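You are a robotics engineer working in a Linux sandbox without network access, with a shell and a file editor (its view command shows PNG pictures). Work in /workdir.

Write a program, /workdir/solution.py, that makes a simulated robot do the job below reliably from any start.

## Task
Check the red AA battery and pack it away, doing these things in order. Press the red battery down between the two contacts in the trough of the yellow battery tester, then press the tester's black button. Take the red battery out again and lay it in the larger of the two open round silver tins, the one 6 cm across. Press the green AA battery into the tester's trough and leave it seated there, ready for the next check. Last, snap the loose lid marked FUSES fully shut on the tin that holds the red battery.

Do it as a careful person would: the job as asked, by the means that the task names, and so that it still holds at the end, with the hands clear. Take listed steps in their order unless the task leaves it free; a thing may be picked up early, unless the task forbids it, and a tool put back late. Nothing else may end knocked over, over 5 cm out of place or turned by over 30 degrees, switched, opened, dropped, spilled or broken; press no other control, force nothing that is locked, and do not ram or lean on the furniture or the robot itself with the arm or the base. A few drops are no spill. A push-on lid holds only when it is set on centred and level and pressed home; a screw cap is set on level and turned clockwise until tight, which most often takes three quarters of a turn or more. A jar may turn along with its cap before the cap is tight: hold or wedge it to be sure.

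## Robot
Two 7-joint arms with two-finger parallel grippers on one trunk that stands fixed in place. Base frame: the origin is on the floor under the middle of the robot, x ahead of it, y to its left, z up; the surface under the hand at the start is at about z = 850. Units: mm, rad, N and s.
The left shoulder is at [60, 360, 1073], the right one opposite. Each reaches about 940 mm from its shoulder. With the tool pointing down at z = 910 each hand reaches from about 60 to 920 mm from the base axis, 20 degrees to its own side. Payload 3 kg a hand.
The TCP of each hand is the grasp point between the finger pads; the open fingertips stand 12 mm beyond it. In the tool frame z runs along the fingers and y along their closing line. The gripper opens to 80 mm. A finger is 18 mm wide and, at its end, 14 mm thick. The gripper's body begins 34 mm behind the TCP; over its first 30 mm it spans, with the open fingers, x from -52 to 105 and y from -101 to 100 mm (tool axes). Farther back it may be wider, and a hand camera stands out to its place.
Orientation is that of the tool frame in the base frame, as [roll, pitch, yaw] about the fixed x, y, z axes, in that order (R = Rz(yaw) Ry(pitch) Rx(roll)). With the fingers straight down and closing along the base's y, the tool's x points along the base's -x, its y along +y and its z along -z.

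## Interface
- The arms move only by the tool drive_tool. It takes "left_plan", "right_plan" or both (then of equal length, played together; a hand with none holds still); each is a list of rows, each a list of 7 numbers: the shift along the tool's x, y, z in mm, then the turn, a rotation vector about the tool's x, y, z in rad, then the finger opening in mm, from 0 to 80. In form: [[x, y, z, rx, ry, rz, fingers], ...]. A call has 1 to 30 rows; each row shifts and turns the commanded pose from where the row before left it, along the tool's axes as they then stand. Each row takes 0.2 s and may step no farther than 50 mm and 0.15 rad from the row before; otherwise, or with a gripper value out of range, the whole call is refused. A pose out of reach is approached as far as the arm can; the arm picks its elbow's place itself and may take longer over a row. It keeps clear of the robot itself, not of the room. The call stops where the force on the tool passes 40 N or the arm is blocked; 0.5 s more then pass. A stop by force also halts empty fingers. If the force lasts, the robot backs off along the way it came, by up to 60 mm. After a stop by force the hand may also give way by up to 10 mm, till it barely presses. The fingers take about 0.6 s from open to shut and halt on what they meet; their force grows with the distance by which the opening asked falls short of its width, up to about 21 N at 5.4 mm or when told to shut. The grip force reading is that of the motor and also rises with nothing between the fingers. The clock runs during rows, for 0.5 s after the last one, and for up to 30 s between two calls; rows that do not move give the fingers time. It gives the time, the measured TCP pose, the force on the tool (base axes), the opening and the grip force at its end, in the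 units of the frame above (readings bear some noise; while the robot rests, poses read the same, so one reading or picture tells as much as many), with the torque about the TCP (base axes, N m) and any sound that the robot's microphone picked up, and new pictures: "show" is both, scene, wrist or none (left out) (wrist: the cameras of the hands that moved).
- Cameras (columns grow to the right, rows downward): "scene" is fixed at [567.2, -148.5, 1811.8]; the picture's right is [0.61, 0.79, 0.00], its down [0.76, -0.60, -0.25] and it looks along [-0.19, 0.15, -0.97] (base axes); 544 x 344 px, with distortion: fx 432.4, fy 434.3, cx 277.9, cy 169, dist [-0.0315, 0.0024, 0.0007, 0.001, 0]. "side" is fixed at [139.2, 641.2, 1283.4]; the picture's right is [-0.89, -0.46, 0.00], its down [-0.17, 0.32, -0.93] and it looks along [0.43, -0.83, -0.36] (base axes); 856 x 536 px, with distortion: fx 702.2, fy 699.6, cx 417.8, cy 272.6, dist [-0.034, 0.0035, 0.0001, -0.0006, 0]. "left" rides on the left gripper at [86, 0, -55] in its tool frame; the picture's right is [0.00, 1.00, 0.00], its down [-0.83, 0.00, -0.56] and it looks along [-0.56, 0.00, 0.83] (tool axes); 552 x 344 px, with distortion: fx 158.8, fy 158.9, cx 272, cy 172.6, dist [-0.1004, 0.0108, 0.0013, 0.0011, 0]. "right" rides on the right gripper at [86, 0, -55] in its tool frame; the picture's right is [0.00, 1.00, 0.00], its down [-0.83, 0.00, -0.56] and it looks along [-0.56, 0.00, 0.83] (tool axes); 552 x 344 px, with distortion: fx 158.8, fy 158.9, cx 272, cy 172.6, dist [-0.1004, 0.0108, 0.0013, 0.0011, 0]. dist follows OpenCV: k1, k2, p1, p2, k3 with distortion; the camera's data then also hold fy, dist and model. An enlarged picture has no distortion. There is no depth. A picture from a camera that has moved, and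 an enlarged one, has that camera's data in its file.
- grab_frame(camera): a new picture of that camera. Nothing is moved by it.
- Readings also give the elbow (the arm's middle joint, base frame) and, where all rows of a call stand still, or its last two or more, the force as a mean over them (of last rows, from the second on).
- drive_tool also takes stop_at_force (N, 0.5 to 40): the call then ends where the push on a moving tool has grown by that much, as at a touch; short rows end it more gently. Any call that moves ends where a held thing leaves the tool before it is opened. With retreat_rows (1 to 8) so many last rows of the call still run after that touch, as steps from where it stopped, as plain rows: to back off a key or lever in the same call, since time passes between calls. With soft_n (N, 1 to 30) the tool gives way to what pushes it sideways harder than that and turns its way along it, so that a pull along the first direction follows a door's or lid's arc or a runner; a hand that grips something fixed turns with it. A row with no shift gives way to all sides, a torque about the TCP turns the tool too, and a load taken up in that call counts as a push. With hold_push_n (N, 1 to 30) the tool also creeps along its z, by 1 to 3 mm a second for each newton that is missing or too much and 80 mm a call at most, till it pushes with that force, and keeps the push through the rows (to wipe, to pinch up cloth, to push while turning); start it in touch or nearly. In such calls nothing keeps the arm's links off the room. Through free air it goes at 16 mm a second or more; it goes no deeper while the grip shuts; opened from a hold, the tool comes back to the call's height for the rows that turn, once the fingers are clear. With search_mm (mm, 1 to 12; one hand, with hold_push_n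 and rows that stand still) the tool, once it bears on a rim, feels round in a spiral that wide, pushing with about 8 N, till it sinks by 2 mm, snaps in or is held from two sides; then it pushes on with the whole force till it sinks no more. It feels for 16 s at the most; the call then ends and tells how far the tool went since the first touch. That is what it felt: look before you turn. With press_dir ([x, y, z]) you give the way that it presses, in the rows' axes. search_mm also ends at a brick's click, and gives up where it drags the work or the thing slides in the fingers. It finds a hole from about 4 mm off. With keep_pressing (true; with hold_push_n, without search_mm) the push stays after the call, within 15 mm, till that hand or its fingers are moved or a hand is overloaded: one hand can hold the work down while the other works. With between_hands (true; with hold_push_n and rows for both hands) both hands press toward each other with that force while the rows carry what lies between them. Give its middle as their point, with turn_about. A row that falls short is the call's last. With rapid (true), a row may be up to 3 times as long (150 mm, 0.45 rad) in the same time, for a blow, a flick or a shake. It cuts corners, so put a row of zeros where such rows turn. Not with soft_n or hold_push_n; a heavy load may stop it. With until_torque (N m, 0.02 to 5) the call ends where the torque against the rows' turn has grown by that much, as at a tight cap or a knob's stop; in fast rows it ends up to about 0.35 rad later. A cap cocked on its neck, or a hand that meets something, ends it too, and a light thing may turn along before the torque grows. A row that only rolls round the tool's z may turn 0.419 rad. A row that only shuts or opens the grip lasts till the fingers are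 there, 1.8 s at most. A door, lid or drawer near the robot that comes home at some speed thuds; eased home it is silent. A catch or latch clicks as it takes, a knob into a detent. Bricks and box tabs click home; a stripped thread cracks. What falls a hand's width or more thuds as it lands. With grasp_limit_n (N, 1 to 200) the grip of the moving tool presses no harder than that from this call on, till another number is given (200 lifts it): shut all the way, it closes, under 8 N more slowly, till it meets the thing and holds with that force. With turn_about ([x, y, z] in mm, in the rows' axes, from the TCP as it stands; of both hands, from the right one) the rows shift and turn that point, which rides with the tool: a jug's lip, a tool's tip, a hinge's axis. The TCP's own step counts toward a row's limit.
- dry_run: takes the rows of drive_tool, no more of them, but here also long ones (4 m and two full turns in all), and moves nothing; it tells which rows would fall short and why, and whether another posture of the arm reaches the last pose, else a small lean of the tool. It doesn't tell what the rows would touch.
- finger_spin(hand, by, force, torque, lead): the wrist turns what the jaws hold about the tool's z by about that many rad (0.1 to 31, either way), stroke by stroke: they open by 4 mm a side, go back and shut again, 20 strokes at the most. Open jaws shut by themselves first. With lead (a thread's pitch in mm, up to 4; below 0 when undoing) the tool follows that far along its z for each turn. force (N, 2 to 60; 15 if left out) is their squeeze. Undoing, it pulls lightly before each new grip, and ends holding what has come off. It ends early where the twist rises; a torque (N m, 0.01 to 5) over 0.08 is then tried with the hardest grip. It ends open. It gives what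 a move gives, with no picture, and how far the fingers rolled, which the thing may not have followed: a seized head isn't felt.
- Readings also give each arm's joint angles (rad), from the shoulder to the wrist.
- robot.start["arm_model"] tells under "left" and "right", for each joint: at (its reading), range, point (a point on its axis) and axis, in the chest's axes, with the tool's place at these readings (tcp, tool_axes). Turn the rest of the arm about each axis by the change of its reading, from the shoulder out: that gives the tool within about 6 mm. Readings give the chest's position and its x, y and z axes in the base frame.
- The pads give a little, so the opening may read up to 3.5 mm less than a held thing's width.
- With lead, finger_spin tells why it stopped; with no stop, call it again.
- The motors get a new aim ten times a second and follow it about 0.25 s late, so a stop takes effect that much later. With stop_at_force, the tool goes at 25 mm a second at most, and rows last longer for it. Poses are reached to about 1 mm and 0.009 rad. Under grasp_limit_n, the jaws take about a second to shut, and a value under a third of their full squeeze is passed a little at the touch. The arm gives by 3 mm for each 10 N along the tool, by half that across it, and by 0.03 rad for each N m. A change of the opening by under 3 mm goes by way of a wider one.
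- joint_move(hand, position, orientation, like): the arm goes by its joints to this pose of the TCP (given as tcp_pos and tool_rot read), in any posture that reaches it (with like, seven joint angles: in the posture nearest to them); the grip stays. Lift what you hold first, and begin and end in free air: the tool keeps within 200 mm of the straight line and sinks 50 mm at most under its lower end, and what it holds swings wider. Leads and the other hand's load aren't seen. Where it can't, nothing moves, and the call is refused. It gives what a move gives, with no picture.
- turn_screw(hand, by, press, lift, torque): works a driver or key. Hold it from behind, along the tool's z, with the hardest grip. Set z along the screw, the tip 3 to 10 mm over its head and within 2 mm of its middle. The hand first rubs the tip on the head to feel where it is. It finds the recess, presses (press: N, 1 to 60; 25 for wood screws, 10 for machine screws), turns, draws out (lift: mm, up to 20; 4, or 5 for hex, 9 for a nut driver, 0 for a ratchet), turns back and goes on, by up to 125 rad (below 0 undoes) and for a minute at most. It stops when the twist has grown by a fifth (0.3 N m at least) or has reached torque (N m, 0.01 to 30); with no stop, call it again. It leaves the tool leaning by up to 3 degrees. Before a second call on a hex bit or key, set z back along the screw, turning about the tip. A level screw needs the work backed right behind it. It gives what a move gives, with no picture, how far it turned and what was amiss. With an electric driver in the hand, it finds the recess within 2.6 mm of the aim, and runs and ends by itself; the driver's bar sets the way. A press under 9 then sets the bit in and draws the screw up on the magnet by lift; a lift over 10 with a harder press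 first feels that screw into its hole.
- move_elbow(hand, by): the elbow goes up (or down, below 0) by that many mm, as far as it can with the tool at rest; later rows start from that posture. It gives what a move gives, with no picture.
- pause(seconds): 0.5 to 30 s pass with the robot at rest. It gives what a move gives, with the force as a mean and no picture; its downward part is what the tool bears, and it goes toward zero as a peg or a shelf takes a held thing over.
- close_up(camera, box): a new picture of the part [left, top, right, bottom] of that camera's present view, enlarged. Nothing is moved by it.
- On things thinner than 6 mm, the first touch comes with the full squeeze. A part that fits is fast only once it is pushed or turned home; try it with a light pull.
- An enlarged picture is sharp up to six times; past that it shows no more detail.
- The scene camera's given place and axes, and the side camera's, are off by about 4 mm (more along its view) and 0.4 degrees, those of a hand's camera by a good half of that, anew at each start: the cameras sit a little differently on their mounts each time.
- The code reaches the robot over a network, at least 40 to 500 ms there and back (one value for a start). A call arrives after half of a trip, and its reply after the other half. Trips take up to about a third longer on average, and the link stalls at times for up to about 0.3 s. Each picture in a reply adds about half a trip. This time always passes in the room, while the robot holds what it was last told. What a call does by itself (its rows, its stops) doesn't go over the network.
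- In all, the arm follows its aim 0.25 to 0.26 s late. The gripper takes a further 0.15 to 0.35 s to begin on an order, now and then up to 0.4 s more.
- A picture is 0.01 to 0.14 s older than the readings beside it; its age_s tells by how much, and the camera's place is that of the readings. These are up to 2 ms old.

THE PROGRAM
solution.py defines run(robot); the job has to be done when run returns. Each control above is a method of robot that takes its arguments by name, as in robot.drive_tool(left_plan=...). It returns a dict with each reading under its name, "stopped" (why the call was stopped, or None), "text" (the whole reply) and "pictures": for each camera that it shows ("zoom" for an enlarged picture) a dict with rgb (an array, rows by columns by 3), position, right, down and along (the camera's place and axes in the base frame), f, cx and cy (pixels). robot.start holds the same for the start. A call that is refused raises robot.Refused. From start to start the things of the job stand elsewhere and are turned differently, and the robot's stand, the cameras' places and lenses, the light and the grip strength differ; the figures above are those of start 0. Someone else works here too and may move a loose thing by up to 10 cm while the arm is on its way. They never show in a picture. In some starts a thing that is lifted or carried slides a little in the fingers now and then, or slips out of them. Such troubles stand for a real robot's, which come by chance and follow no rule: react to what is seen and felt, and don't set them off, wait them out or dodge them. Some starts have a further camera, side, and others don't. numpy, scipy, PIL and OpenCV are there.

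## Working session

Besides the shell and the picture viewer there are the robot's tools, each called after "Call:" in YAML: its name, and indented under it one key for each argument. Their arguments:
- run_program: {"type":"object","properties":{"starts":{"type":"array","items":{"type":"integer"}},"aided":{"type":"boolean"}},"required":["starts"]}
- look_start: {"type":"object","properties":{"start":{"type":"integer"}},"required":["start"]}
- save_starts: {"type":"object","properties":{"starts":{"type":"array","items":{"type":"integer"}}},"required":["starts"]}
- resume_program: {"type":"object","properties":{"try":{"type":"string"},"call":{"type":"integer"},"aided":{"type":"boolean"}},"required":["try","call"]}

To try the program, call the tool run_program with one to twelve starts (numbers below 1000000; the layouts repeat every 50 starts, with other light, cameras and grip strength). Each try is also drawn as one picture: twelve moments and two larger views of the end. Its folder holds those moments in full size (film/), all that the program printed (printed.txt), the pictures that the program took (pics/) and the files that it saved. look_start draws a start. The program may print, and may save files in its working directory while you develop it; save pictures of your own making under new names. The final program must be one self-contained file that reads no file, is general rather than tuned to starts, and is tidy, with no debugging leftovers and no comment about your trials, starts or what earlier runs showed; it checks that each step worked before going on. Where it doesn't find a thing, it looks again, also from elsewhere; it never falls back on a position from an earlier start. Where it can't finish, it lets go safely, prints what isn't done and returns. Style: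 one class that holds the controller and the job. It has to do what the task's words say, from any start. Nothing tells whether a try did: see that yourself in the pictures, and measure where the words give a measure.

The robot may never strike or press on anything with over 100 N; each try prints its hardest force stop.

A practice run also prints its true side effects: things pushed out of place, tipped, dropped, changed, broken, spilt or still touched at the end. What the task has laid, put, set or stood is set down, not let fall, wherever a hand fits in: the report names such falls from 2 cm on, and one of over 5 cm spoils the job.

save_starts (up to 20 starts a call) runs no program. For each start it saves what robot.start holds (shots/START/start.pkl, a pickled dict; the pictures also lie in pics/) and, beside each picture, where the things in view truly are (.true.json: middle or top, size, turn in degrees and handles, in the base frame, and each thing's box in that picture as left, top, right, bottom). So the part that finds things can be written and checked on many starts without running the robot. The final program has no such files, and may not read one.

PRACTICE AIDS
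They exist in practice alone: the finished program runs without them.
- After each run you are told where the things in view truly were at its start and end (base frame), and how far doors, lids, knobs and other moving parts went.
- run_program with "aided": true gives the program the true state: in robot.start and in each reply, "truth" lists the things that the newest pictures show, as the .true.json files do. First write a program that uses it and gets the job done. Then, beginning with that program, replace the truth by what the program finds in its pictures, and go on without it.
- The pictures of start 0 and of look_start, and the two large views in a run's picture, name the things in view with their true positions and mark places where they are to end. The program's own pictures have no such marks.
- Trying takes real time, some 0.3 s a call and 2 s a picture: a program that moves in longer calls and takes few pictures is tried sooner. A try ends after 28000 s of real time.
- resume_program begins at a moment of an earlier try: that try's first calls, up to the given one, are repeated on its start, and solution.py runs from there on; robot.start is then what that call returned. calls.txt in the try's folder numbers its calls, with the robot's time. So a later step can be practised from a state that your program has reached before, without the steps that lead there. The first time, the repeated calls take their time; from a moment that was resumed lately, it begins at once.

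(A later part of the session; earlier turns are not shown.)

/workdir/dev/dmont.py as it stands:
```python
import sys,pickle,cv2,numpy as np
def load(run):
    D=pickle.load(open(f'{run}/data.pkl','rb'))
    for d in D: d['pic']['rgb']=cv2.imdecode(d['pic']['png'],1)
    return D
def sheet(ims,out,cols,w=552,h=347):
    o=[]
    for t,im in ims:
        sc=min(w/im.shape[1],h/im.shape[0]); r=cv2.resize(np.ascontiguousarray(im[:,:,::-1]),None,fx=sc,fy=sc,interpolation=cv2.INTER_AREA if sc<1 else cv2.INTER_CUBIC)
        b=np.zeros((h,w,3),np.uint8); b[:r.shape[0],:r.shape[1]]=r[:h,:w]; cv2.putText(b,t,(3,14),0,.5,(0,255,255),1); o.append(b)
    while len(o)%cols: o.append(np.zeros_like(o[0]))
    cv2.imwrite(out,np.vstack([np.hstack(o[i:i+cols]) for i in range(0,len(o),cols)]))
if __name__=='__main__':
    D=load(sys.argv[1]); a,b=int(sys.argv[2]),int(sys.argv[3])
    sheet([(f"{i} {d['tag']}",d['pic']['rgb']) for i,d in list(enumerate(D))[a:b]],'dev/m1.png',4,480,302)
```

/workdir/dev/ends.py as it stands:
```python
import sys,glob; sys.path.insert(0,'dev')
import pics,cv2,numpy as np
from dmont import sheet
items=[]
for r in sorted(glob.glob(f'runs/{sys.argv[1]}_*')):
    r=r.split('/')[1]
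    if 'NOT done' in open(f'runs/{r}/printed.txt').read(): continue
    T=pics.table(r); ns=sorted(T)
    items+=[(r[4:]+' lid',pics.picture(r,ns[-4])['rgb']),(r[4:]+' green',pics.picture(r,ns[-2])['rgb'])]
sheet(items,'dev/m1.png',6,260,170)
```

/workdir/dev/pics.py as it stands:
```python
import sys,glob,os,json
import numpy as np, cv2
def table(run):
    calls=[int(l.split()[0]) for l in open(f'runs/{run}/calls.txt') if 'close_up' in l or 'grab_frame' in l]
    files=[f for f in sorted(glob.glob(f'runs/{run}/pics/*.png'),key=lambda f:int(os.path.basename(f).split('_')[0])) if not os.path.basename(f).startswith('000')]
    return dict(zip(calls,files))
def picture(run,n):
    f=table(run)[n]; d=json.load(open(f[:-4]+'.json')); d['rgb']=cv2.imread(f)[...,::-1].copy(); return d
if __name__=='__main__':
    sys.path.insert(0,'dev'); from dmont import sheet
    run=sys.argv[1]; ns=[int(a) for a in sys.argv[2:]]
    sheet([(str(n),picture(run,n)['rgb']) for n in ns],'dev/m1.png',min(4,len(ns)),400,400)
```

Call:
run_program:
  starts: [340,341,342,343,344,345,346,347,348,349]

```text
start 340: the program ran to its end; ended at 248 s after 161 calls; force stops 0; side effects: none; picture: runs/051_start340/film.png
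truly, at the start (base frame, mm): aa battery middle [589.0, 177.0, 857.0], turned -94.0 degrees; cell tester trough top [611.0, 70.0, 862.0], turned -90.0 degrees; cell tester test button middle [665.0, 39.0, 876.0], slid to -0.0 (shut 0.0, open 5.0); fuse tin middle [492.0, -102.0, 862.0], turned -75.0 degrees; aa battery middle [561.0, -21.0, 857.0], turned 145.0 degrees; fuse tin lid middle [590.0, -210.0, 856.0], turned -90.0 degrees; cell tester middle [644.0, 70.0, 862.0], turned -90.0 degrees; cell tester plunger contact middle [611.0, 38.0, 869.0], slid to 0.0 (shut 0.0, open 7.0); aa battery middle [737.0, 350.0, 857.0], turned -82.0 degrees; kitchen scale tare button middle [764.0, -5.0, 869.0], slid to -0.0 (shut 0.0, open 2.0); pick-up magnet middle [740.0, -80.0, 872.0], turned -90.0 degrees
truly, at the end (base frame, mm): aa battery middle [498.0, -100.0, 861.0], turned -90.0 degrees; cell tester trough top [611.0, 68.0, 862.0], turned -90.0 degrees; cell tester test button middle [664.0, 37.0, 876.0], slid to -0.0 (shut 0.0, open 5.0); fuse tin middle [499.0, -99.0, 862.0], turned -75.0 degrees; aa battery middle [613.0, 69.0, 869.0], turned 90.0 degrees; paint brush middle [580.0, 750.0, 788.0], turned -86.0 degrees
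truly, parts that move: cell tester test button slides from 0 (shut) to 5 (open) mm: -0 at the start, -0 to 5 on the way, -0 at the end; cell tester plunger contact slides from 0 (shut) to 7 (open) mm: 0 at the start, 0 to 5.2 on the way, 0 at the end; kitchen scale tare button slides from 0 (shut) to 2 (open) mm: -0 at the start, -0 to -0 on the way, -0 at the end; cell tester spring contact slides from 0 (shut) to 1 (open) mm: -0 at the start, -0 to 0.2 on the way, -0 at the end
Done: seat the red battery in the tester and press the button
Done: lay the red battery in the large tin
Done: seat the green battery in the tester
Done: snap the lid shut on the tin
Done: confirm that the green battery is still seated

start 341: the program ran to its end; ended at 267 s after 163 calls; force stops 0; side effects: none; picture: runs/051_start341/film.png
truly, at the start (base frame, mm): aa battery middle [660.0, 204.0, 857.0], turned -123.0 degrees; cell tester trough top [661.0, 120.0, 862.0], turned -90.0 degrees; cell tester test button middle [715.0, 89.0, 876.0], slid to -0.0 (shut 0.0, open 5.0); fuse tin middle [742.0, -109.0, 862.0], turned 161.0 degrees; aa battery middle [589.0, 34.0, 857.0], turned 57.0 degrees; cell tester spring contact middle [661.0, 150.0, 869.0], slid to -0.0 (shut 0.0, open 1.0); cell tester middle [694.0, 120.0, 862.0], turned -90.0 degrees; fuse tin lid middle [640.0, -160.0, 856.0], turned -90.0 degrees; aa battery middle [787.0, 400.0, 857.0], turned -82.0 degrees; kitchen scale tare button middle [814.0, 45.0, 869.0], slid to -0.0 (shut 0.0, open 2.0)
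truly, at the end (base frame, mm): aa battery middle [746.0, -108.0, 861.0], turned -92.0 degrees; cell tester trough top [663.0, 120.0, 862.0], turned -90.0 degrees; cell tester test button middle [717.0, 89.0, 876.0], slid to -0.0 (shut 0.0, open 5.0); fuse tin middle [748.0, -107.0, 862.0], turned 159.0 degrees; aa battery middle [662.0, 121.0, 869.0], turned 89.0 degrees
truly, parts that move: cell tester test button slides from 0 (shut) to 5 (open) mm: -0 at the start, -0 to 5 on the way, -0 at the end; cell tester spring contact slides from 0 (shut) to 1 (open) mm: -0 at the start, -0 to 0.2 on the way, -0 at the end; kitchen scale tare button slides from 0 (shut) to 2 (open) mm: -0 at the start, -0 to -0 on the way, -0 at the end; cell tester plunger contact slides from 0 (shut) to 7 (open) mm: 0 at the start, 0 to 5.2 on the way, 0 at the end; blue binder clip jaw turns from 0 (shut) to 38 (open) degrees: -0 at the start, -0 to -0 on the way, -0 at the end; blue binder clip lever turns from 0 (shut) to 160 (open) degrees: -0 at the start, -0 to -0 on the way, -0 at the end; blue binder clip lever turns from 0 (shut) to 160 (open) degrees: -0 at the start, -0 to -0 on the way, -0 at the end
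Done: seat the red battery in the tester and press the button
Done: lay the red battery in the large tin
Done: seat the green battery in the tester
Done: snap the lid shut on the tin
Done: confirm that the green battery is still seated

start 342: the program ran to its end; ended at 255 s after 178 calls; force stops 0; side effects: none; picture: runs/051_start342/film.png
truly, at the start (base frame, mm): aa battery middle [536.0, 303.0, 857.0], turned -175.0 degrees; cell tester trough top [561.0, 70.0, 862.0], turned -90.0 degrees; cell tester test button middle [615.0, 39.0, 876.0], slid to -0.0 (shut 0.0, open 5.0); fuse tin middle [629.0, -304.0, 862.0], turned -140.0 degrees; aa battery middle [473.0, -28.0, 857.0], turned 88.0 degrees; aa battery middle [687.0, 350.0, 857.0], turned -82.0 degrees; cell tester spring contact middle [561.0, 100.0, 869.0], slid to -0.0 (shut 0.0, open 1.0); cell tester middle [594.0, 70.0, 862.0], turned -90.0 degrees; fuse tin lid middle [540.0, -210.0, 856.0], turned -90.0 degrees; cell tester plunger contact middle [561.0, 38.0, 869.0], slid to 0.0 (shut 0.0, open 7.0); steel parts dish middle [875.0, 235.0, 871.0], turned -90.0 degrees; screw tin lid middle [830.0, 375.0, 867.0], turned -90.0 degrees; kitchen scale middle [800.0, 50.0, 859.0], turned -90.0 degrees; kitchen scale tare button middle [714.0, -5.0, 869.0], slid to -0.0 (shut 0.0, open 2.0); screw tin middle [830.0, 375.0, 861.0], turned -90.0 degrees; pick-up magnet middle [690.0, -80.0, 872.0], turned -90.0 degrees
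truly, at the end (base frame, mm): aa battery middle [638.0, -303.0, 861.0], turned 91.0 degrees; cell tester trough top [563.0, 70.0, 862.0], turned -90.0 degrees; cell tester test button middle [616.0, 39.0, 876.0], slid to -0.0 (shut 0.0, open 5.0); fuse tin middle [638.0, -303.0, 862.0], turned -139.0 degrees; aa battery middle [564.0, 71.0, 869.0], turned 90.0 degrees; paint brush middle [530.0, 750.0, 788.0], turned -86.0 degrees; fuse tin lid middle [638.0, -303.0, 870.0], turned -102.0 degrees; glass bowl middle [749.0, -634.0, 890.0], turned -90.0 degrees; aa battery middle [687.0, 350.0, 857.0], turned -82.0 degrees
truly, parts that move: cell tester test button slides from 0 (shut) to 5 (open) mm: -0 at the start, -0 to 5 on the way, -0 at the end; cell tester spring contact slides from 0 (shut) to 1 (open) mm: -0 at the start, -0 to 0.2 on the way, -0 at the end; cell tester plunger contact slides from 0 (shut) to 7 (open) mm: 0 at the start, 0 to 5.2 on the way, 0 at the end; kitchen scale tare button slides from 0 (shut) to 2 (open) mm: -0 at the start, -0 to -0 on the way, -0 at the end; blue binder clip jaw turns from 0 (shut) to 38 (open) degrees: -0 at the start, -0 to -0 on the way, -0 at the end; blue binder clip lever turns from 0 (shut) to 160 (open) degrees: -0 at the start, -0 to -0 on the way, -0 at the end; blue binder clip lever turns from 0 (shut) to 160 (open) degrees: -0 at the start, -0 to -0 on the way, -0 at the end
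Setback: red: slipped out of the fingers
Done: seat the red battery in the tester and press the button
Done: lay the red battery in the large tin
Done: seat the green battery in the tester
Done: snap the lid shut on the tin
Done: confirm that the green battery is still seated

start 343: the program ran to its end; ended at 261 s after 165 calls; force stops 0; side effects: none; picture: runs/051_start343/film.png
truly, at the start (base frame, mm): aa battery middle [655.0, 171.0, 857.0], turned 63.0 degrees; cell tester trough top [661.0, 70.0, 862.0], turned -90.0 degrees; cell tester test button middle [715.0, 39.0, 876.0], slid to -0.0 (shut 0.0, open 5.0); fuse tin middle [757.0, -183.0, 862.0], turned 118.0 degrees; aa battery middle [598.0, -22.0, 857.0], turned 177.0 degrees; fuse tin lid middle [640.0, -210.0, 856.0], turned -90.0 degrees; cell tester plunger contact middle [661.0, 38.0, 869.0], slid to 0.0 (shut 0.0, open 7.0); pick-up magnet middle [790.0, -80.0, 872.0], turned -90.0 degrees; cell tester middle [694.0, 70.0, 862.0], turned -90.0 degrees; kitchen scale tare button middle [814.0, -5.0, 869.0], slid to -0.0 (shut 0.0, open 2.0); aa battery middle [787.0, 350.0, 857.0], turned -82.0 degrees
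truly, at the end (base frame, mm): aa battery middle [762.0, -183.0, 861.0], turned 90.0 degrees; cell tester trough top [662.0, 70.0, 862.0], turned -90.0 degrees; cell tester test button middle [716.0, 39.0, 876.0], slid to -0.0 (shut 0.0, open 5.0); fuse tin middle [763.0, -182.0, 862.0], turned 118.0 degrees; aa battery middle [662.0, 70.0, 869.0], turned -90.0 degrees; paint brush middle [630.0, 750.0, 788.0], turned -86.0 degrees
truly, parts that move: cell tester test button slides from 0 (shut) to 5 (open) mm: -0 at the start, -0 to 5 on the way, -0 at the end; cell tester plunger contact slides from 0 (shut) to 7 (open) mm: 0 at the start, 0 to 5.2 on the way, 0 at the end; kitchen scale tare button slides from 0 (shut) to 2 (open) mm: -0 at the start, -0 to -0 on the way, -0 at the end; cell tester spring contact slides from 0 (shut) to 1 (open) mm: -0 at the start, -0 to 0.2 on the way, -0 at the end; blue binder clip jaw turns from 0 (shut) to 38 (open) degrees: -0 at the start, -0 to -0 on the way, -0 at the end; blue binder clip lever turns from 0 (shut) to 160 (open) degrees: -0 at the start, -0 to -0 on the way, -0 at the end; blue binder clip lever turns from 0 (shut) to 160 (open) degrees: -0 at the start, -0 to -0 on the way, -0 at the end
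Done: seat the red battery in the tester and press the button
Done: lay the red battery in the large tin
Done: seat the green battery in the tester
Done: snap the lid shut on the tin
Done: confirm that the green battery is still seated

start 344: the program ran to its end; ended at 216 s after 162 calls; force stops 0; side effects: none; picture: runs/051_start344/film.png
truly, at the start (base frame, mm): aa battery middle [550.0, 224.0, 857.0], turned 63.0 degrees; cell tester trough top [561.0, 70.0, 862.0], turned -90.0 degrees; cell tester test button middle [615.0, 39.0, 876.0], slid to -0.0 (shut 0.0, open 5.0); fuse tin middle [633.0, -284.0, 862.0], turned -75.0 degrees; aa battery middle [497.0, -11.0, 857.0], turned -171.0 degrees; fuse tin lid middle [540.0, -210.0, 856.0], turned -90.0 degrees; cell tester spring contact middle [561.0, 100.0, 869.0], slid to -0.0 (shut 0.0, open 1.0); cell tester middle [594.0, 70.0, 862.0], turned -90.0 degrees; aa battery middle [687.0, 350.0, 857.0], turned -82.0 degrees; kitchen scale tare button middle [714.0, -5.0, 869.0], slid to -0.0 (shut 0.0, open 2.0); pick-up magnet middle [690.0, -80.0, 872.0], turned -90.0 degrees; kitchen scale middle [800.0, 50.0, 859.0], turned -90.0 degrees; screw tin lid middle [830.0, 375.0, 867.0], turned -90.0 degrees; steel parts dish middle [875.0, 235.0, 871.0], turned -90.0 degrees; silver disc tin middle [787.0, -428.0, 871.0], turned -90.0 degrees
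truly, at the end (base frame, mm): aa battery middle [644.0, -286.0, 861.0], turned 87.0 degrees; cell tester trough top [562.0, 69.0, 862.0], turned -91.0 degrees; cell tester test button middle [616.0, 38.0, 876.0], slid to -0.0 (shut 0.0, open 5.0); fuse tin middle [641.0, -285.0, 862.0], turned -77.0 degrees; aa battery middle [561.0, 69.0, 869.0], turned -91.0 degrees; paint brush middle [530.0, 750.0, 788.0], turned -86.0 degrees; glass bowl middle [749.0, -634.0, 890.0], turned -90.0 degrees; small binder clip jaw middle [748.0, -639.0, 874.0], turned to -0.0 degrees (shut 0.0, open 38.0); fuse tin lid middle [641.0, -285.0, 871.0], turned -100.0 degrees; aa battery middle [687.0, 350.0, 857.0], turned -82.0 degrees; small binder clip jaw middle [769.0, -647.0, 879.0], turned to -0.0 degrees (shut 0.0, open 38.0)
truly, parts that move: cell tester test button slides from 0 (shut) to 5 (open) mm: -0 at the start, -0 to 5 on the way, -0 at the end; cell tester spring contact slides from 0 (shut) to 1 (open) mm: -0 at the start, -0 to 0.2 on the way, -0 at the end; kitchen scale tare button slides from 0 (shut) to 2 (open) mm: -0 at the start, -0 to -0 on the way, -0 at the end; cell tester plunger contact slides from 0 (shut) to 7 (open) mm: 0 at the start, 0 to 5.2 on the way, 0 at the end; small binder clip jaw turns from 0 (shut) to 38 (open) degrees: -0 at the start, -0 to -0 on the way, -0 at the end; small binder clip jaw turns from 0 (shut) to 38 (open) degrees: -0 at the start, -0 to -0 on the way, -0 at the end; small binder clip jaw turns from 0 (shut) to 38 (open) degrees: -0 at the start, -0 to -0 on the way, -0 at the end; blue binder clip jaw turns from 0 (shut) to 38 (open) degrees: -0 at the start, -0 to -0 on the way, -0 at the end
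Done: seat the red battery in the tester and press the button
Done: lay the red battery in the large tin
Done: seat the green battery in the tester
Done: snap the lid shut on the tin
Done: confirm that the green battery is still seated

start 345: the program ran to its end; ended at 280 s after 160 calls; force stops 0; side effects: none; picture: runs/051_start345/film.png
truly, at the start (base frame, mm): aa battery middle [615.0, 277.0, 857.0], turned 98.0 degrees; cell tester trough top [611.0, 70.0, 862.0], turned -90.0 degrees; cell tester test button middle [665.0, 39.0, 876.0], slid to -0.0 (shut 0.0, open 5.0); fuse tin middle [611.0, -316.0, 862.0], turned -52.0 degrees; aa battery middle [572.0, -21.0, 857.0], turned 159.0 degrees; cell tester spring contact middle [611.0, 100.0, 869.0], slid to -0.0 (shut 0.0, open 1.0); cell tester middle [644.0, 70.0, 862.0], turned -90.0 degrees; fuse tin lid middle [590.0, -210.0, 856.0], turned -90.0 degrees; kitchen scale tare button middle [764.0, -5.0, 869.0], slid to -0.0 (shut 0.0, open 2.0); pick-up magnet middle [740.0, -80.0, 872.0], turned -90.0 degrees; aa battery middle [737.0, 350.0, 857.0], turned -82.0 degrees; kitchen scale middle [850.0, 50.0, 859.0], turned -90.0 degrees; silver disc tin middle [837.0, -428.0, 871.0], turned -90.0 degrees
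truly, at the end (base frame, mm): aa battery middle [618.0, -316.0, 861.0], turned 90.0 degrees; cell tester trough top [613.0, 71.0, 862.0], turned -90.0 degrees; cell tester test button middle [667.0, 40.0, 876.0], slid to -0.0 (shut 0.0, open 5.0); fuse tin middle [617.0, -315.0, 862.0], turned -52.0 degrees; aa battery middle [612.0, 70.0, 869.0], turned 90.0 degrees; fuse tin lid middle [617.0, -315.0, 871.0], turned -101.0 degrees; paint brush middle [580.0, 750.0, 788.0], turned -86.0 degrees
truly, parts that move: cell tester test button slides from 0 (shut) to 5 (open) mm: -0 at the start, -0 to 5 on the way, -0 at the end; cell tester spring contact slides from 0 (shut) to 1 (open) mm: -0 at the start, -0 to 0.2 on the way, -0 at the end; kitchen scale tare button slides from 0 (shut) to 2 (open) mm: -0 at the start, -0 to -0 on the way, -0 at the end; cell tester plunger contact slides from 0 (shut) to 7 (open) mm: 0 at the start, 0 to 5.2 on the way, 0 at the end; top right parts cabinet drawer slides from 0 (shut) to 125 (open) mm: 0 at the start, 0 to 0 on the way, 0 at the end; middle right parts cabinet drawer slides from 0 (shut) to 125 (open) mm: 0 at the start, 0 to 0 on the way, 0 at the end; bend of the ribbon cable turns from -80 (shut) to 80 (open) degrees: 0 at the start, 0 to 0 on the way, 0 at the end
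Done: seat the red battery in the tester and press the button
Done: lay the red battery in the large tin
Done: seat the green battery in the tester
Done: snap the lid shut on the tin
Done: confirm that the green battery is still seated

start 346: the program ran to its end; ended at 259 s after 161 calls; force stops 0; side effects: none; picture: runs/051_start346/film.png
truly, at the start (base frame, mm): aa battery middle [553.0, 203.0, 857.0], turned -90.0 degrees; cell tester trough top [561.0, 20.0, 862.0], turned -90.0 degrees; cell tester test button middle [615.0, -11.0, 876.0], slid to -0.0 (shut 0.0, open 5.0); fuse tin middle [432.0, -170.0, 862.0], turned -64.0 degrees; aa battery middle [488.0, -77.0, 857.0], turned 94.0 degrees; cell tester spring contact middle [561.0, 50.0, 869.0], slid to -0.0 (shut 0.0, open 1.0); fuse tin lid middle [540.0, -260.0, 856.0], turned -90.0 degrees; cell tester middle [594.0, 20.0, 862.0], turned -90.0 degrees; aa battery middle [687.0, 300.0, 857.0], turned -82.0 degrees; kitchen scale tare button middle [714.0, -55.0, 869.0], slid to -0.0 (shut 0.0, open 2.0); kitchen scale middle [800.0, 0.0, 859.0], turned -90.0 degrees; pick-up magnet middle [690.0, -130.0, 872.0], turned -90.0 degrees; silver disc tin middle [787.0, -478.0, 871.0], turned -90.0 degrees; steel parts dish middle [875.0, 185.0, 871.0], turned -90.0 degrees; screw tin lid middle [830.0, 325.0, 867.0], turned -90.0 degrees; screw tin middle [830.0, 325.0, 861.0], turned -90.0 degrees
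truly, at the end (base frame, mm): aa battery middle [441.0, -168.0, 861.0], turned -90.0 degrees; cell tester trough top [562.0, 19.0, 862.0], turned -90.0 degrees; cell tester test button middle [616.0, -11.0, 876.0], slid to -0.0 (shut 0.0, open 5.0); fuse tin middle [441.0, -169.0, 862.0], turned -65.0 degrees; aa battery middle [564.0, 19.0, 869.0], turned 90.0 degrees; paint brush middle [530.0, 700.0, 788.0], turned -86.0 degrees; glass bowl middle [749.0, -684.0, 890.0], turned -90.0 degrees
truly, parts that move: cell tester test button slides from 0 (shut) to 5 (open) mm: -0 at the start, -0 to 5 on the way, -0 at the end; cell tester spring contact slides from 0 (shut) to 1 (open) mm: -0 at the start, -0 to 0.2 on the way, -0 at the end; kitchen scale tare button slides from 0 (shut) to 2 (open) mm: -0 at the start, -0 to -0 on the way, -0 at the end; cell tester plunger contact slides from 0 (shut) to 7 (open) mm: 0 at the start, 0 to 5.2 on the way, 0 at the end; blue binder clip jaw turns from 0 (shut) to 38 (open) degrees: -0 at the start, -0 to -0 on the way, -0 at the end; blue binder clip lever turns from 0 (shut) to 160 (open) degrees: -0 at the start, -0 to -0 on the way, -0 at the end; blue binder clip lever turns from 0 (shut) to 160 (open) degrees: -0 at the start, -0 to -0 on the way, -0 at the end; blue binder clip lever turns from 0 (shut) to 160 (open) degrees: -0 at the start, -0 to -0 on the way, -0 at the end
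Done: seat the red battery in the tester and press the button
Done: lay the red battery in the large tin
Done: seat the green battery in the tester
Done: snap the lid shut on the tin
Done: confirm that the green battery is still seated

start 347: the program ran to its end; ended at 193 s after 152 calls; force stops 0; side effects: none; picture: runs/051_start347/film.png
truly, at the start (base frame, mm): aa battery middle [543.0, 356.0, 857.0], turned -54.0 degrees; cell tester trough top [561.0, 120.0, 862.0], turned -90.0 degrees; cell tester test button middle [615.0, 89.0, 876.0], slid to -0.0 (shut 0.0, open 5.0); fuse tin middle [438.0, -77.0, 862.0], turned -119.0 degrees; aa battery middle [488.0, 30.0, 857.0], turned -146.0 degrees; cell tester spring contact middle [561.0, 150.0, 869.0], slid to -0.0 (shut 0.0, open 1.0); cell tester middle [594.0, 120.0, 862.0], turned -90.0 degrees; fuse tin lid middle [540.0, -160.0, 856.0], turned -90.0 degrees; aa battery middle [687.0, 400.0, 857.0], turned -82.0 degrees; kitchen scale tare button middle [714.0, 45.0, 869.0], slid to -0.0 (shut 0.0, open 2.0); kitchen scale middle [800.0, 100.0, 859.0], turned -90.0 degrees; silver disc tin middle [787.0, -378.0, 871.0], turned -90.0 degrees; pick-up magnet middle [690.0, -30.0, 872.0], turned -90.0 degrees; screw tin lid middle [830.0, 425.0, 867.0], turned -90.0 degrees; steel parts dish middle [875.0, 285.0, 871.0], turned -90.0 degrees; screw tin middle [830.0, 425.0, 861.0], turned -90.0 degrees
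truly, at the end (base frame, mm): aa battery middle [444.0, -83.0, 861.0], turned -90.0 degrees; cell tester trough top [564.0, 118.0, 862.0], turned -90.0 degrees; cell tester test button middle [617.0, 87.0, 876.0], slid to -0.0 (shut 0.0, open 5.0); fuse tin middle [443.0, -83.0, 862.0], turned -119.0 degrees; aa battery middle [563.0, 118.0, 869.0], turned -91.0 degrees; paint brush middle [530.0, 800.0, 788.0], turned -86.0 degrees; aa battery middle [687.0, 400.0, 857.0], turned -82.0 degrees; glass bowl middle [749.0, -584.0, 890.0], turned -90.0 degrees
truly, parts that move: cell tester test button slides from 0 (shut) to 5 (open) mm: -0 at the start, -0 to 5 on the way, -0 at the end; cell tester spring contact slides from 0 (shut) to 1 (open) mm: -0 at the start, -0 to 0.2 on the way, -0 at the end; kitchen scale tare button slides from 0 (shut) to 2 (open) mm: -0 at the start, -0 to -0 on the way, -0 at the end; cell tester plunger contact slides from 0 (shut) to 7 (open) mm: 0 at the start, 0 to 5.2 on the way, 0 at the end; top right parts cabinet drawer slides from 0 (shut) to 125 (open) mm: 0 at the start, 0 to 0 on the way, 0 at the end; blue binder clip jaw turns from 0 (shut) to 38 (open) degrees: -0 at the start, -0 to -0 on the way, -0 at the end; blue binder clip lever turns from 0 (shut) to 160 (open) degrees: -0 at the start, -0 to -0 on the way, -0 at the end; blue binder clip lever turns from 0 (shut) to 160 (open) degrees: -0 at the start, -0 to -0 on the way, -0 at the end
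Done: seat the red battery in the tester and press the button
Done: lay the red battery in the large tin
Done: seat the green battery in the tester
Done: snap the lid shut on the tin
Done: confirm that the green battery is still seated

start 348: the program ran to its end; ended at 298 s after 164 calls; force stops 0; side effects: none; picture: runs/051_start348/film.png
truly, at the start (base frame, mm): aa battery middle [639.0, 163.0, 857.0], turned -162.0 degrees; cell tester trough top [661.0, 70.0, 862.0], turned -90.0 degrees; cell tester test button middle [715.0, 39.0, 876.0], slid to -0.0 (shut 0.0, open 5.0); fuse tin middle [700.0, -330.0, 862.0], turned 105.0 degrees; aa battery middle [613.0, -9.0, 857.0], turned 25.0 degrees; cell tester plunger contact middle [661.0, 38.0, 869.0], slid to 0.0 (shut 0.0, open 7.0); cell tester middle [694.0, 70.0, 862.0], turned -90.0 degrees; fuse tin lid middle [640.0, -210.0, 856.0], turned -90.0 degrees; kitchen scale tare button middle [814.0, -5.0, 869.0], slid to -0.0 (shut 0.0, open 2.0); pick-up magnet middle [790.0, -80.0, 872.0], turned -90.0 degrees; aa battery middle [787.0, 350.0, 857.0], turned -82.0 degrees
truly, at the end (base frame, mm): aa battery middle [705.0, -330.0, 861.0], turned 90.0 degrees; cell tester trough top [661.0, 70.0, 862.0], turned -90.0 degrees; cell tester test button middle [715.0, 38.0, 876.0], slid to -0.0 (shut 0.0, open 5.0); fuse tin middle [707.0, -330.0, 862.0], turned 105.0 degrees; aa battery middle [660.0, 71.0, 869.0], turned 90.0 degrees; paint brush middle [630.0, 750.0, 788.0], turned -86.0 degrees; fuse tin lid middle [707.0, -330.0, 871.0], turned -104.0 degrees
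truly, parts that move: cell tester test button slides from 0 (shut) to 5 (open) mm: -0 at the start, -0 to 5 on the way, -0 at the end; cell tester plunger contact slides from 0 (shut) to 7 (open) mm: 0 at the start, 0 to 5.2 on the way, 0 at the end; kitchen scale tare button slides from 0 (shut) to 2 (open) mm: -0 at the start, -0 to -0 on the way, -0 at the end; cell tester spring contact slides from 0 (shut) to 1 (open) mm: -0 at the start, -0 to 0.2 on the way, -0 at the end; blue binder clip jaw turns from 0 (shut) to 38 (open) degrees: -0 at the start, -0 to -0 on the way, -0 at the end; bend of the ribbon cable turns from -80 (shut) to 80 (open) degrees: 0 at the start, 0 to 0 on the way, 0 at the end
Done: seat the red battery in the tester and press the button
Done: lay the red battery in the large tin
Done: seat the green battery in the tester
Done: snap the lid shut on the tin
Done: confirm that the green battery is still seated

start 349: the program ran to its end; ended at 247 s after 149 calls; force stops 0; side effects: none; picture: runs/051_start349/film.png
truly, at the start (base frame, mm): aa battery middle [590.0, 211.0, 857.0], turned 67.0 degrees; cell tester trough top [611.0, 120.0, 862.0], turned -90.0 degrees; cell tester test button middle [665.0, 89.0, 876.0], slid to -0.0 (shut 0.0, open 5.0); fuse tin middle [566.0, -59.0, 862.0], turned 79.0 degrees; aa battery middle [541.0, 27.0, 857.0], turned 47.0 degrees; cell tester spring contact middle [611.0, 150.0, 869.0], slid to -0.0 (shut 0.0, open 1.0); cell tester middle [644.0, 120.0, 862.0], turned -90.0 degrees; fuse tin lid middle [590.0, -160.0, 856.0], turned -90.0 degrees; aa battery middle [737.0, 400.0, 857.0], turned -82.0 degrees; kitchen scale tare button middle [764.0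, 45.0, 869.0], slid to -0.0 (shut 0.0, open 2.0); kitchen scale middle [850.0, 100.0, 859.0], turned -90.0 degrees; screw tin lid middle [880.0, 425.0, 867.0], turned -90.0 degrees; pick-up magnet middle [740.0, -30.0, 872.0], turned -90.0 degrees; screw tin middle [880.0, 425.0, 861.0], turned -90.0 degrees; steel parts dish middle [925.0, 285.0, 871.0], turned -90.0 degrees
truly, at the end (base frame, mm): aa battery middle [572.0, -63.0, 861.0], turned 90.0 degrees; cell tester trough top [612.0, 120.0, 862.0], turned -90.0 degrees; cell tester test button middle [665.0, 89.0, 876.0], slid to -0.0 (shut 0.0, open 5.0); fuse tin middle [573.0, -63.0, 862.0], turned 79.0 degrees; aa battery middle [610.0, 121.0, 869.0], turned 90.0 degrees; paint brush middle [580.0, 800.0, 788.0], turned -86.0 degrees; aa battery middle [737.0, 400.0, 857.0], turned -82.0 degrees
truly, parts that move: cell tester test button slides from 0 (shut) to 5 (open) mm: -0 at the start, -0 to 5 on the way, -0 at the end; cell tester spring contact slides from 0 (shut) to 1 (open) mm: -0 at the start, -0 to 0.2 on the way, -0 at the end; kitchen scale tare button slides from 0 (shut) to 2 (open) mm: -0 at the start, -0 to -0 on the way, -0 at the end; cell tester plunger contact slides from 0 (shut) to 7 (open) mm: 0 at the start, 0 to 5.2 on the way, 0 at the end
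Done: seat the red battery in the tester and press the button
Done: lay the red battery in the large tin
Done: seat the green battery in the tester
Done: snap the lid shut on the tin
Done: confirm that the green battery is still seated
```

```bash
cd /workdir && python3 dev/ends.py 050 && cp dev/m1.png dev/m2.png && python3 dev/ends.py 051
```

```text
(no output)
```

View /workdir/dev/m2.png

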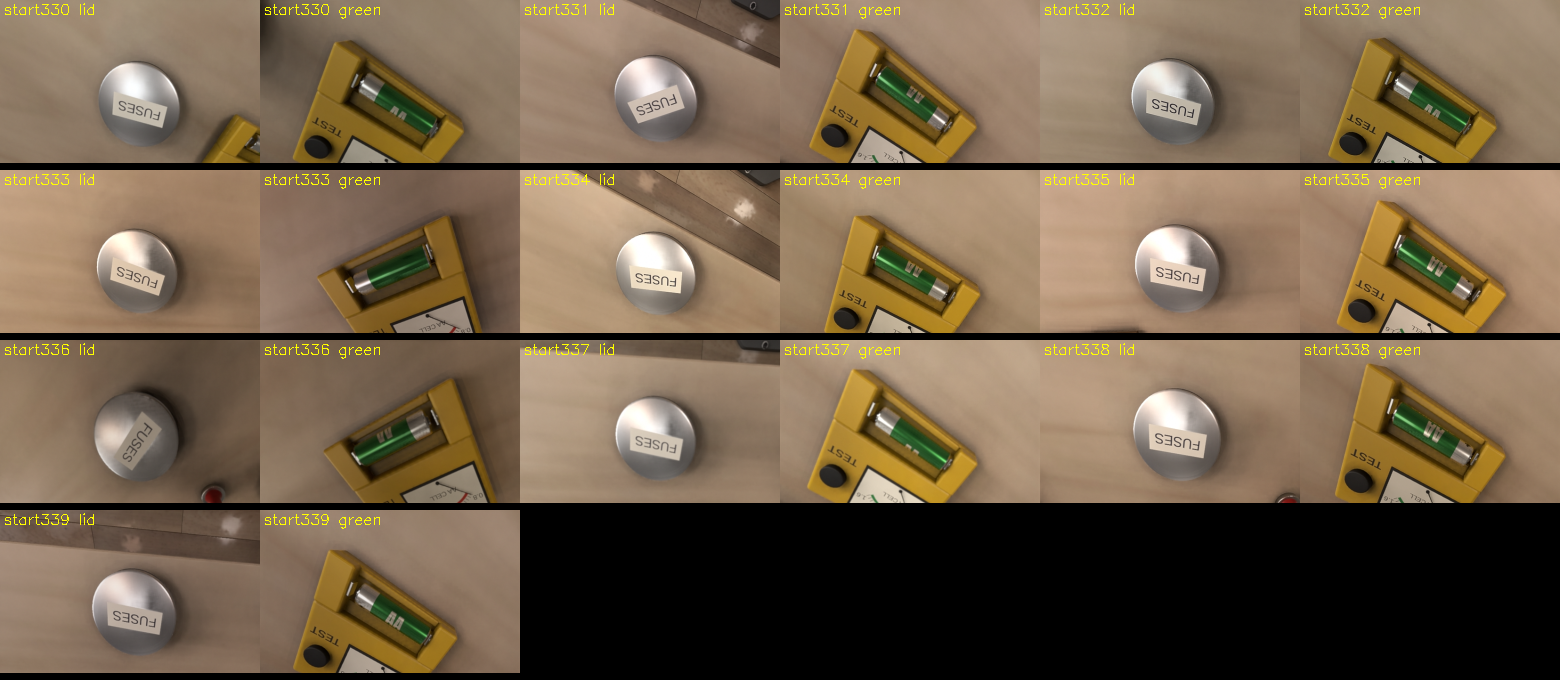

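View /workdir/dev/m1.png

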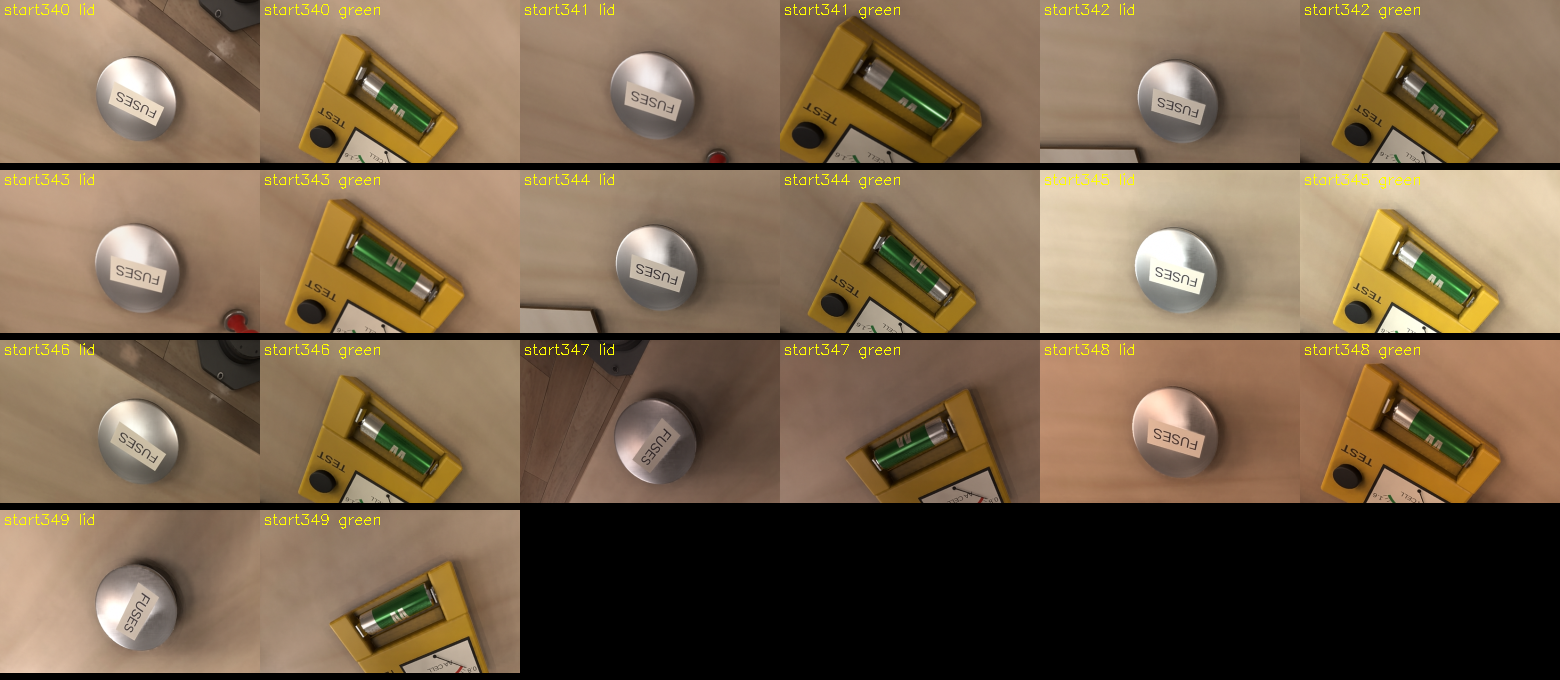

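```bash
cd /workdir && for d in runs/044_* runs/045_* runs/050_* runs/051_*; do cmp -s solution.py $d/solution.py || echo "differs $d"; done; ls -d runs/044_* runs/045_* runs/050_* runs/051_* | wc -l; grep -H "Setback\|NOT" runs/{044,045,050,051}_*/printed.txt; python3 - <<'E'
import ast,re
s=open('solution.py').read(); t=ast.parse(s)
print('classes',[n.name for n in t.body if isinstance(n,ast.ClassDef)])
names=[n.name for n in ast.walk(t) if isinstance(n,ast.FunctionDef)]+[x.id for n in t.body if isinstance(n,ast.Assign) for x in n.targets]
print('unused',[n for n in names if len(re.findall(r'\b'+n+r'\b',s))<2 and n!='__init__'])
print('file/aid use',re.findall(r'\bopen\(|pickle|truth|imwrite|imread',s))
E
```

```text
40
runs/044_start310/printed.txt:Setback: red: slipped out of the fingers
runs/044_start312/printed.txt:Setback: red: slipped out of the fingers
runs/045_start321/printed.txt:Setback: red: slipped out of the fingers
runs/045_start326/printed.txt:Setback: red: slipped out of the fingers
runs/045_start327/printed.txt:Setback: red: slipped out of the fingers
runs/045_start327/printed.txt:Setback: red: slipped out of the fingers
runs/050_start330/printed.txt:Setback: lid: slipped out of the fingers
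runs/050_start333/printed.txt:Setback: green: it has been moved
runs/050_start333/printed.txt:Setback: green: slipped out of the fingers
runs/050_start337/printed.txt:Setback: red: it has been moved
runs/050_start339/printed.txt:Setback: green: it has been moved
runs/051_start342/printed.txt:Setback: red: slipped out of the fingers
classes ['Job']
unused []
file/aid use []
```

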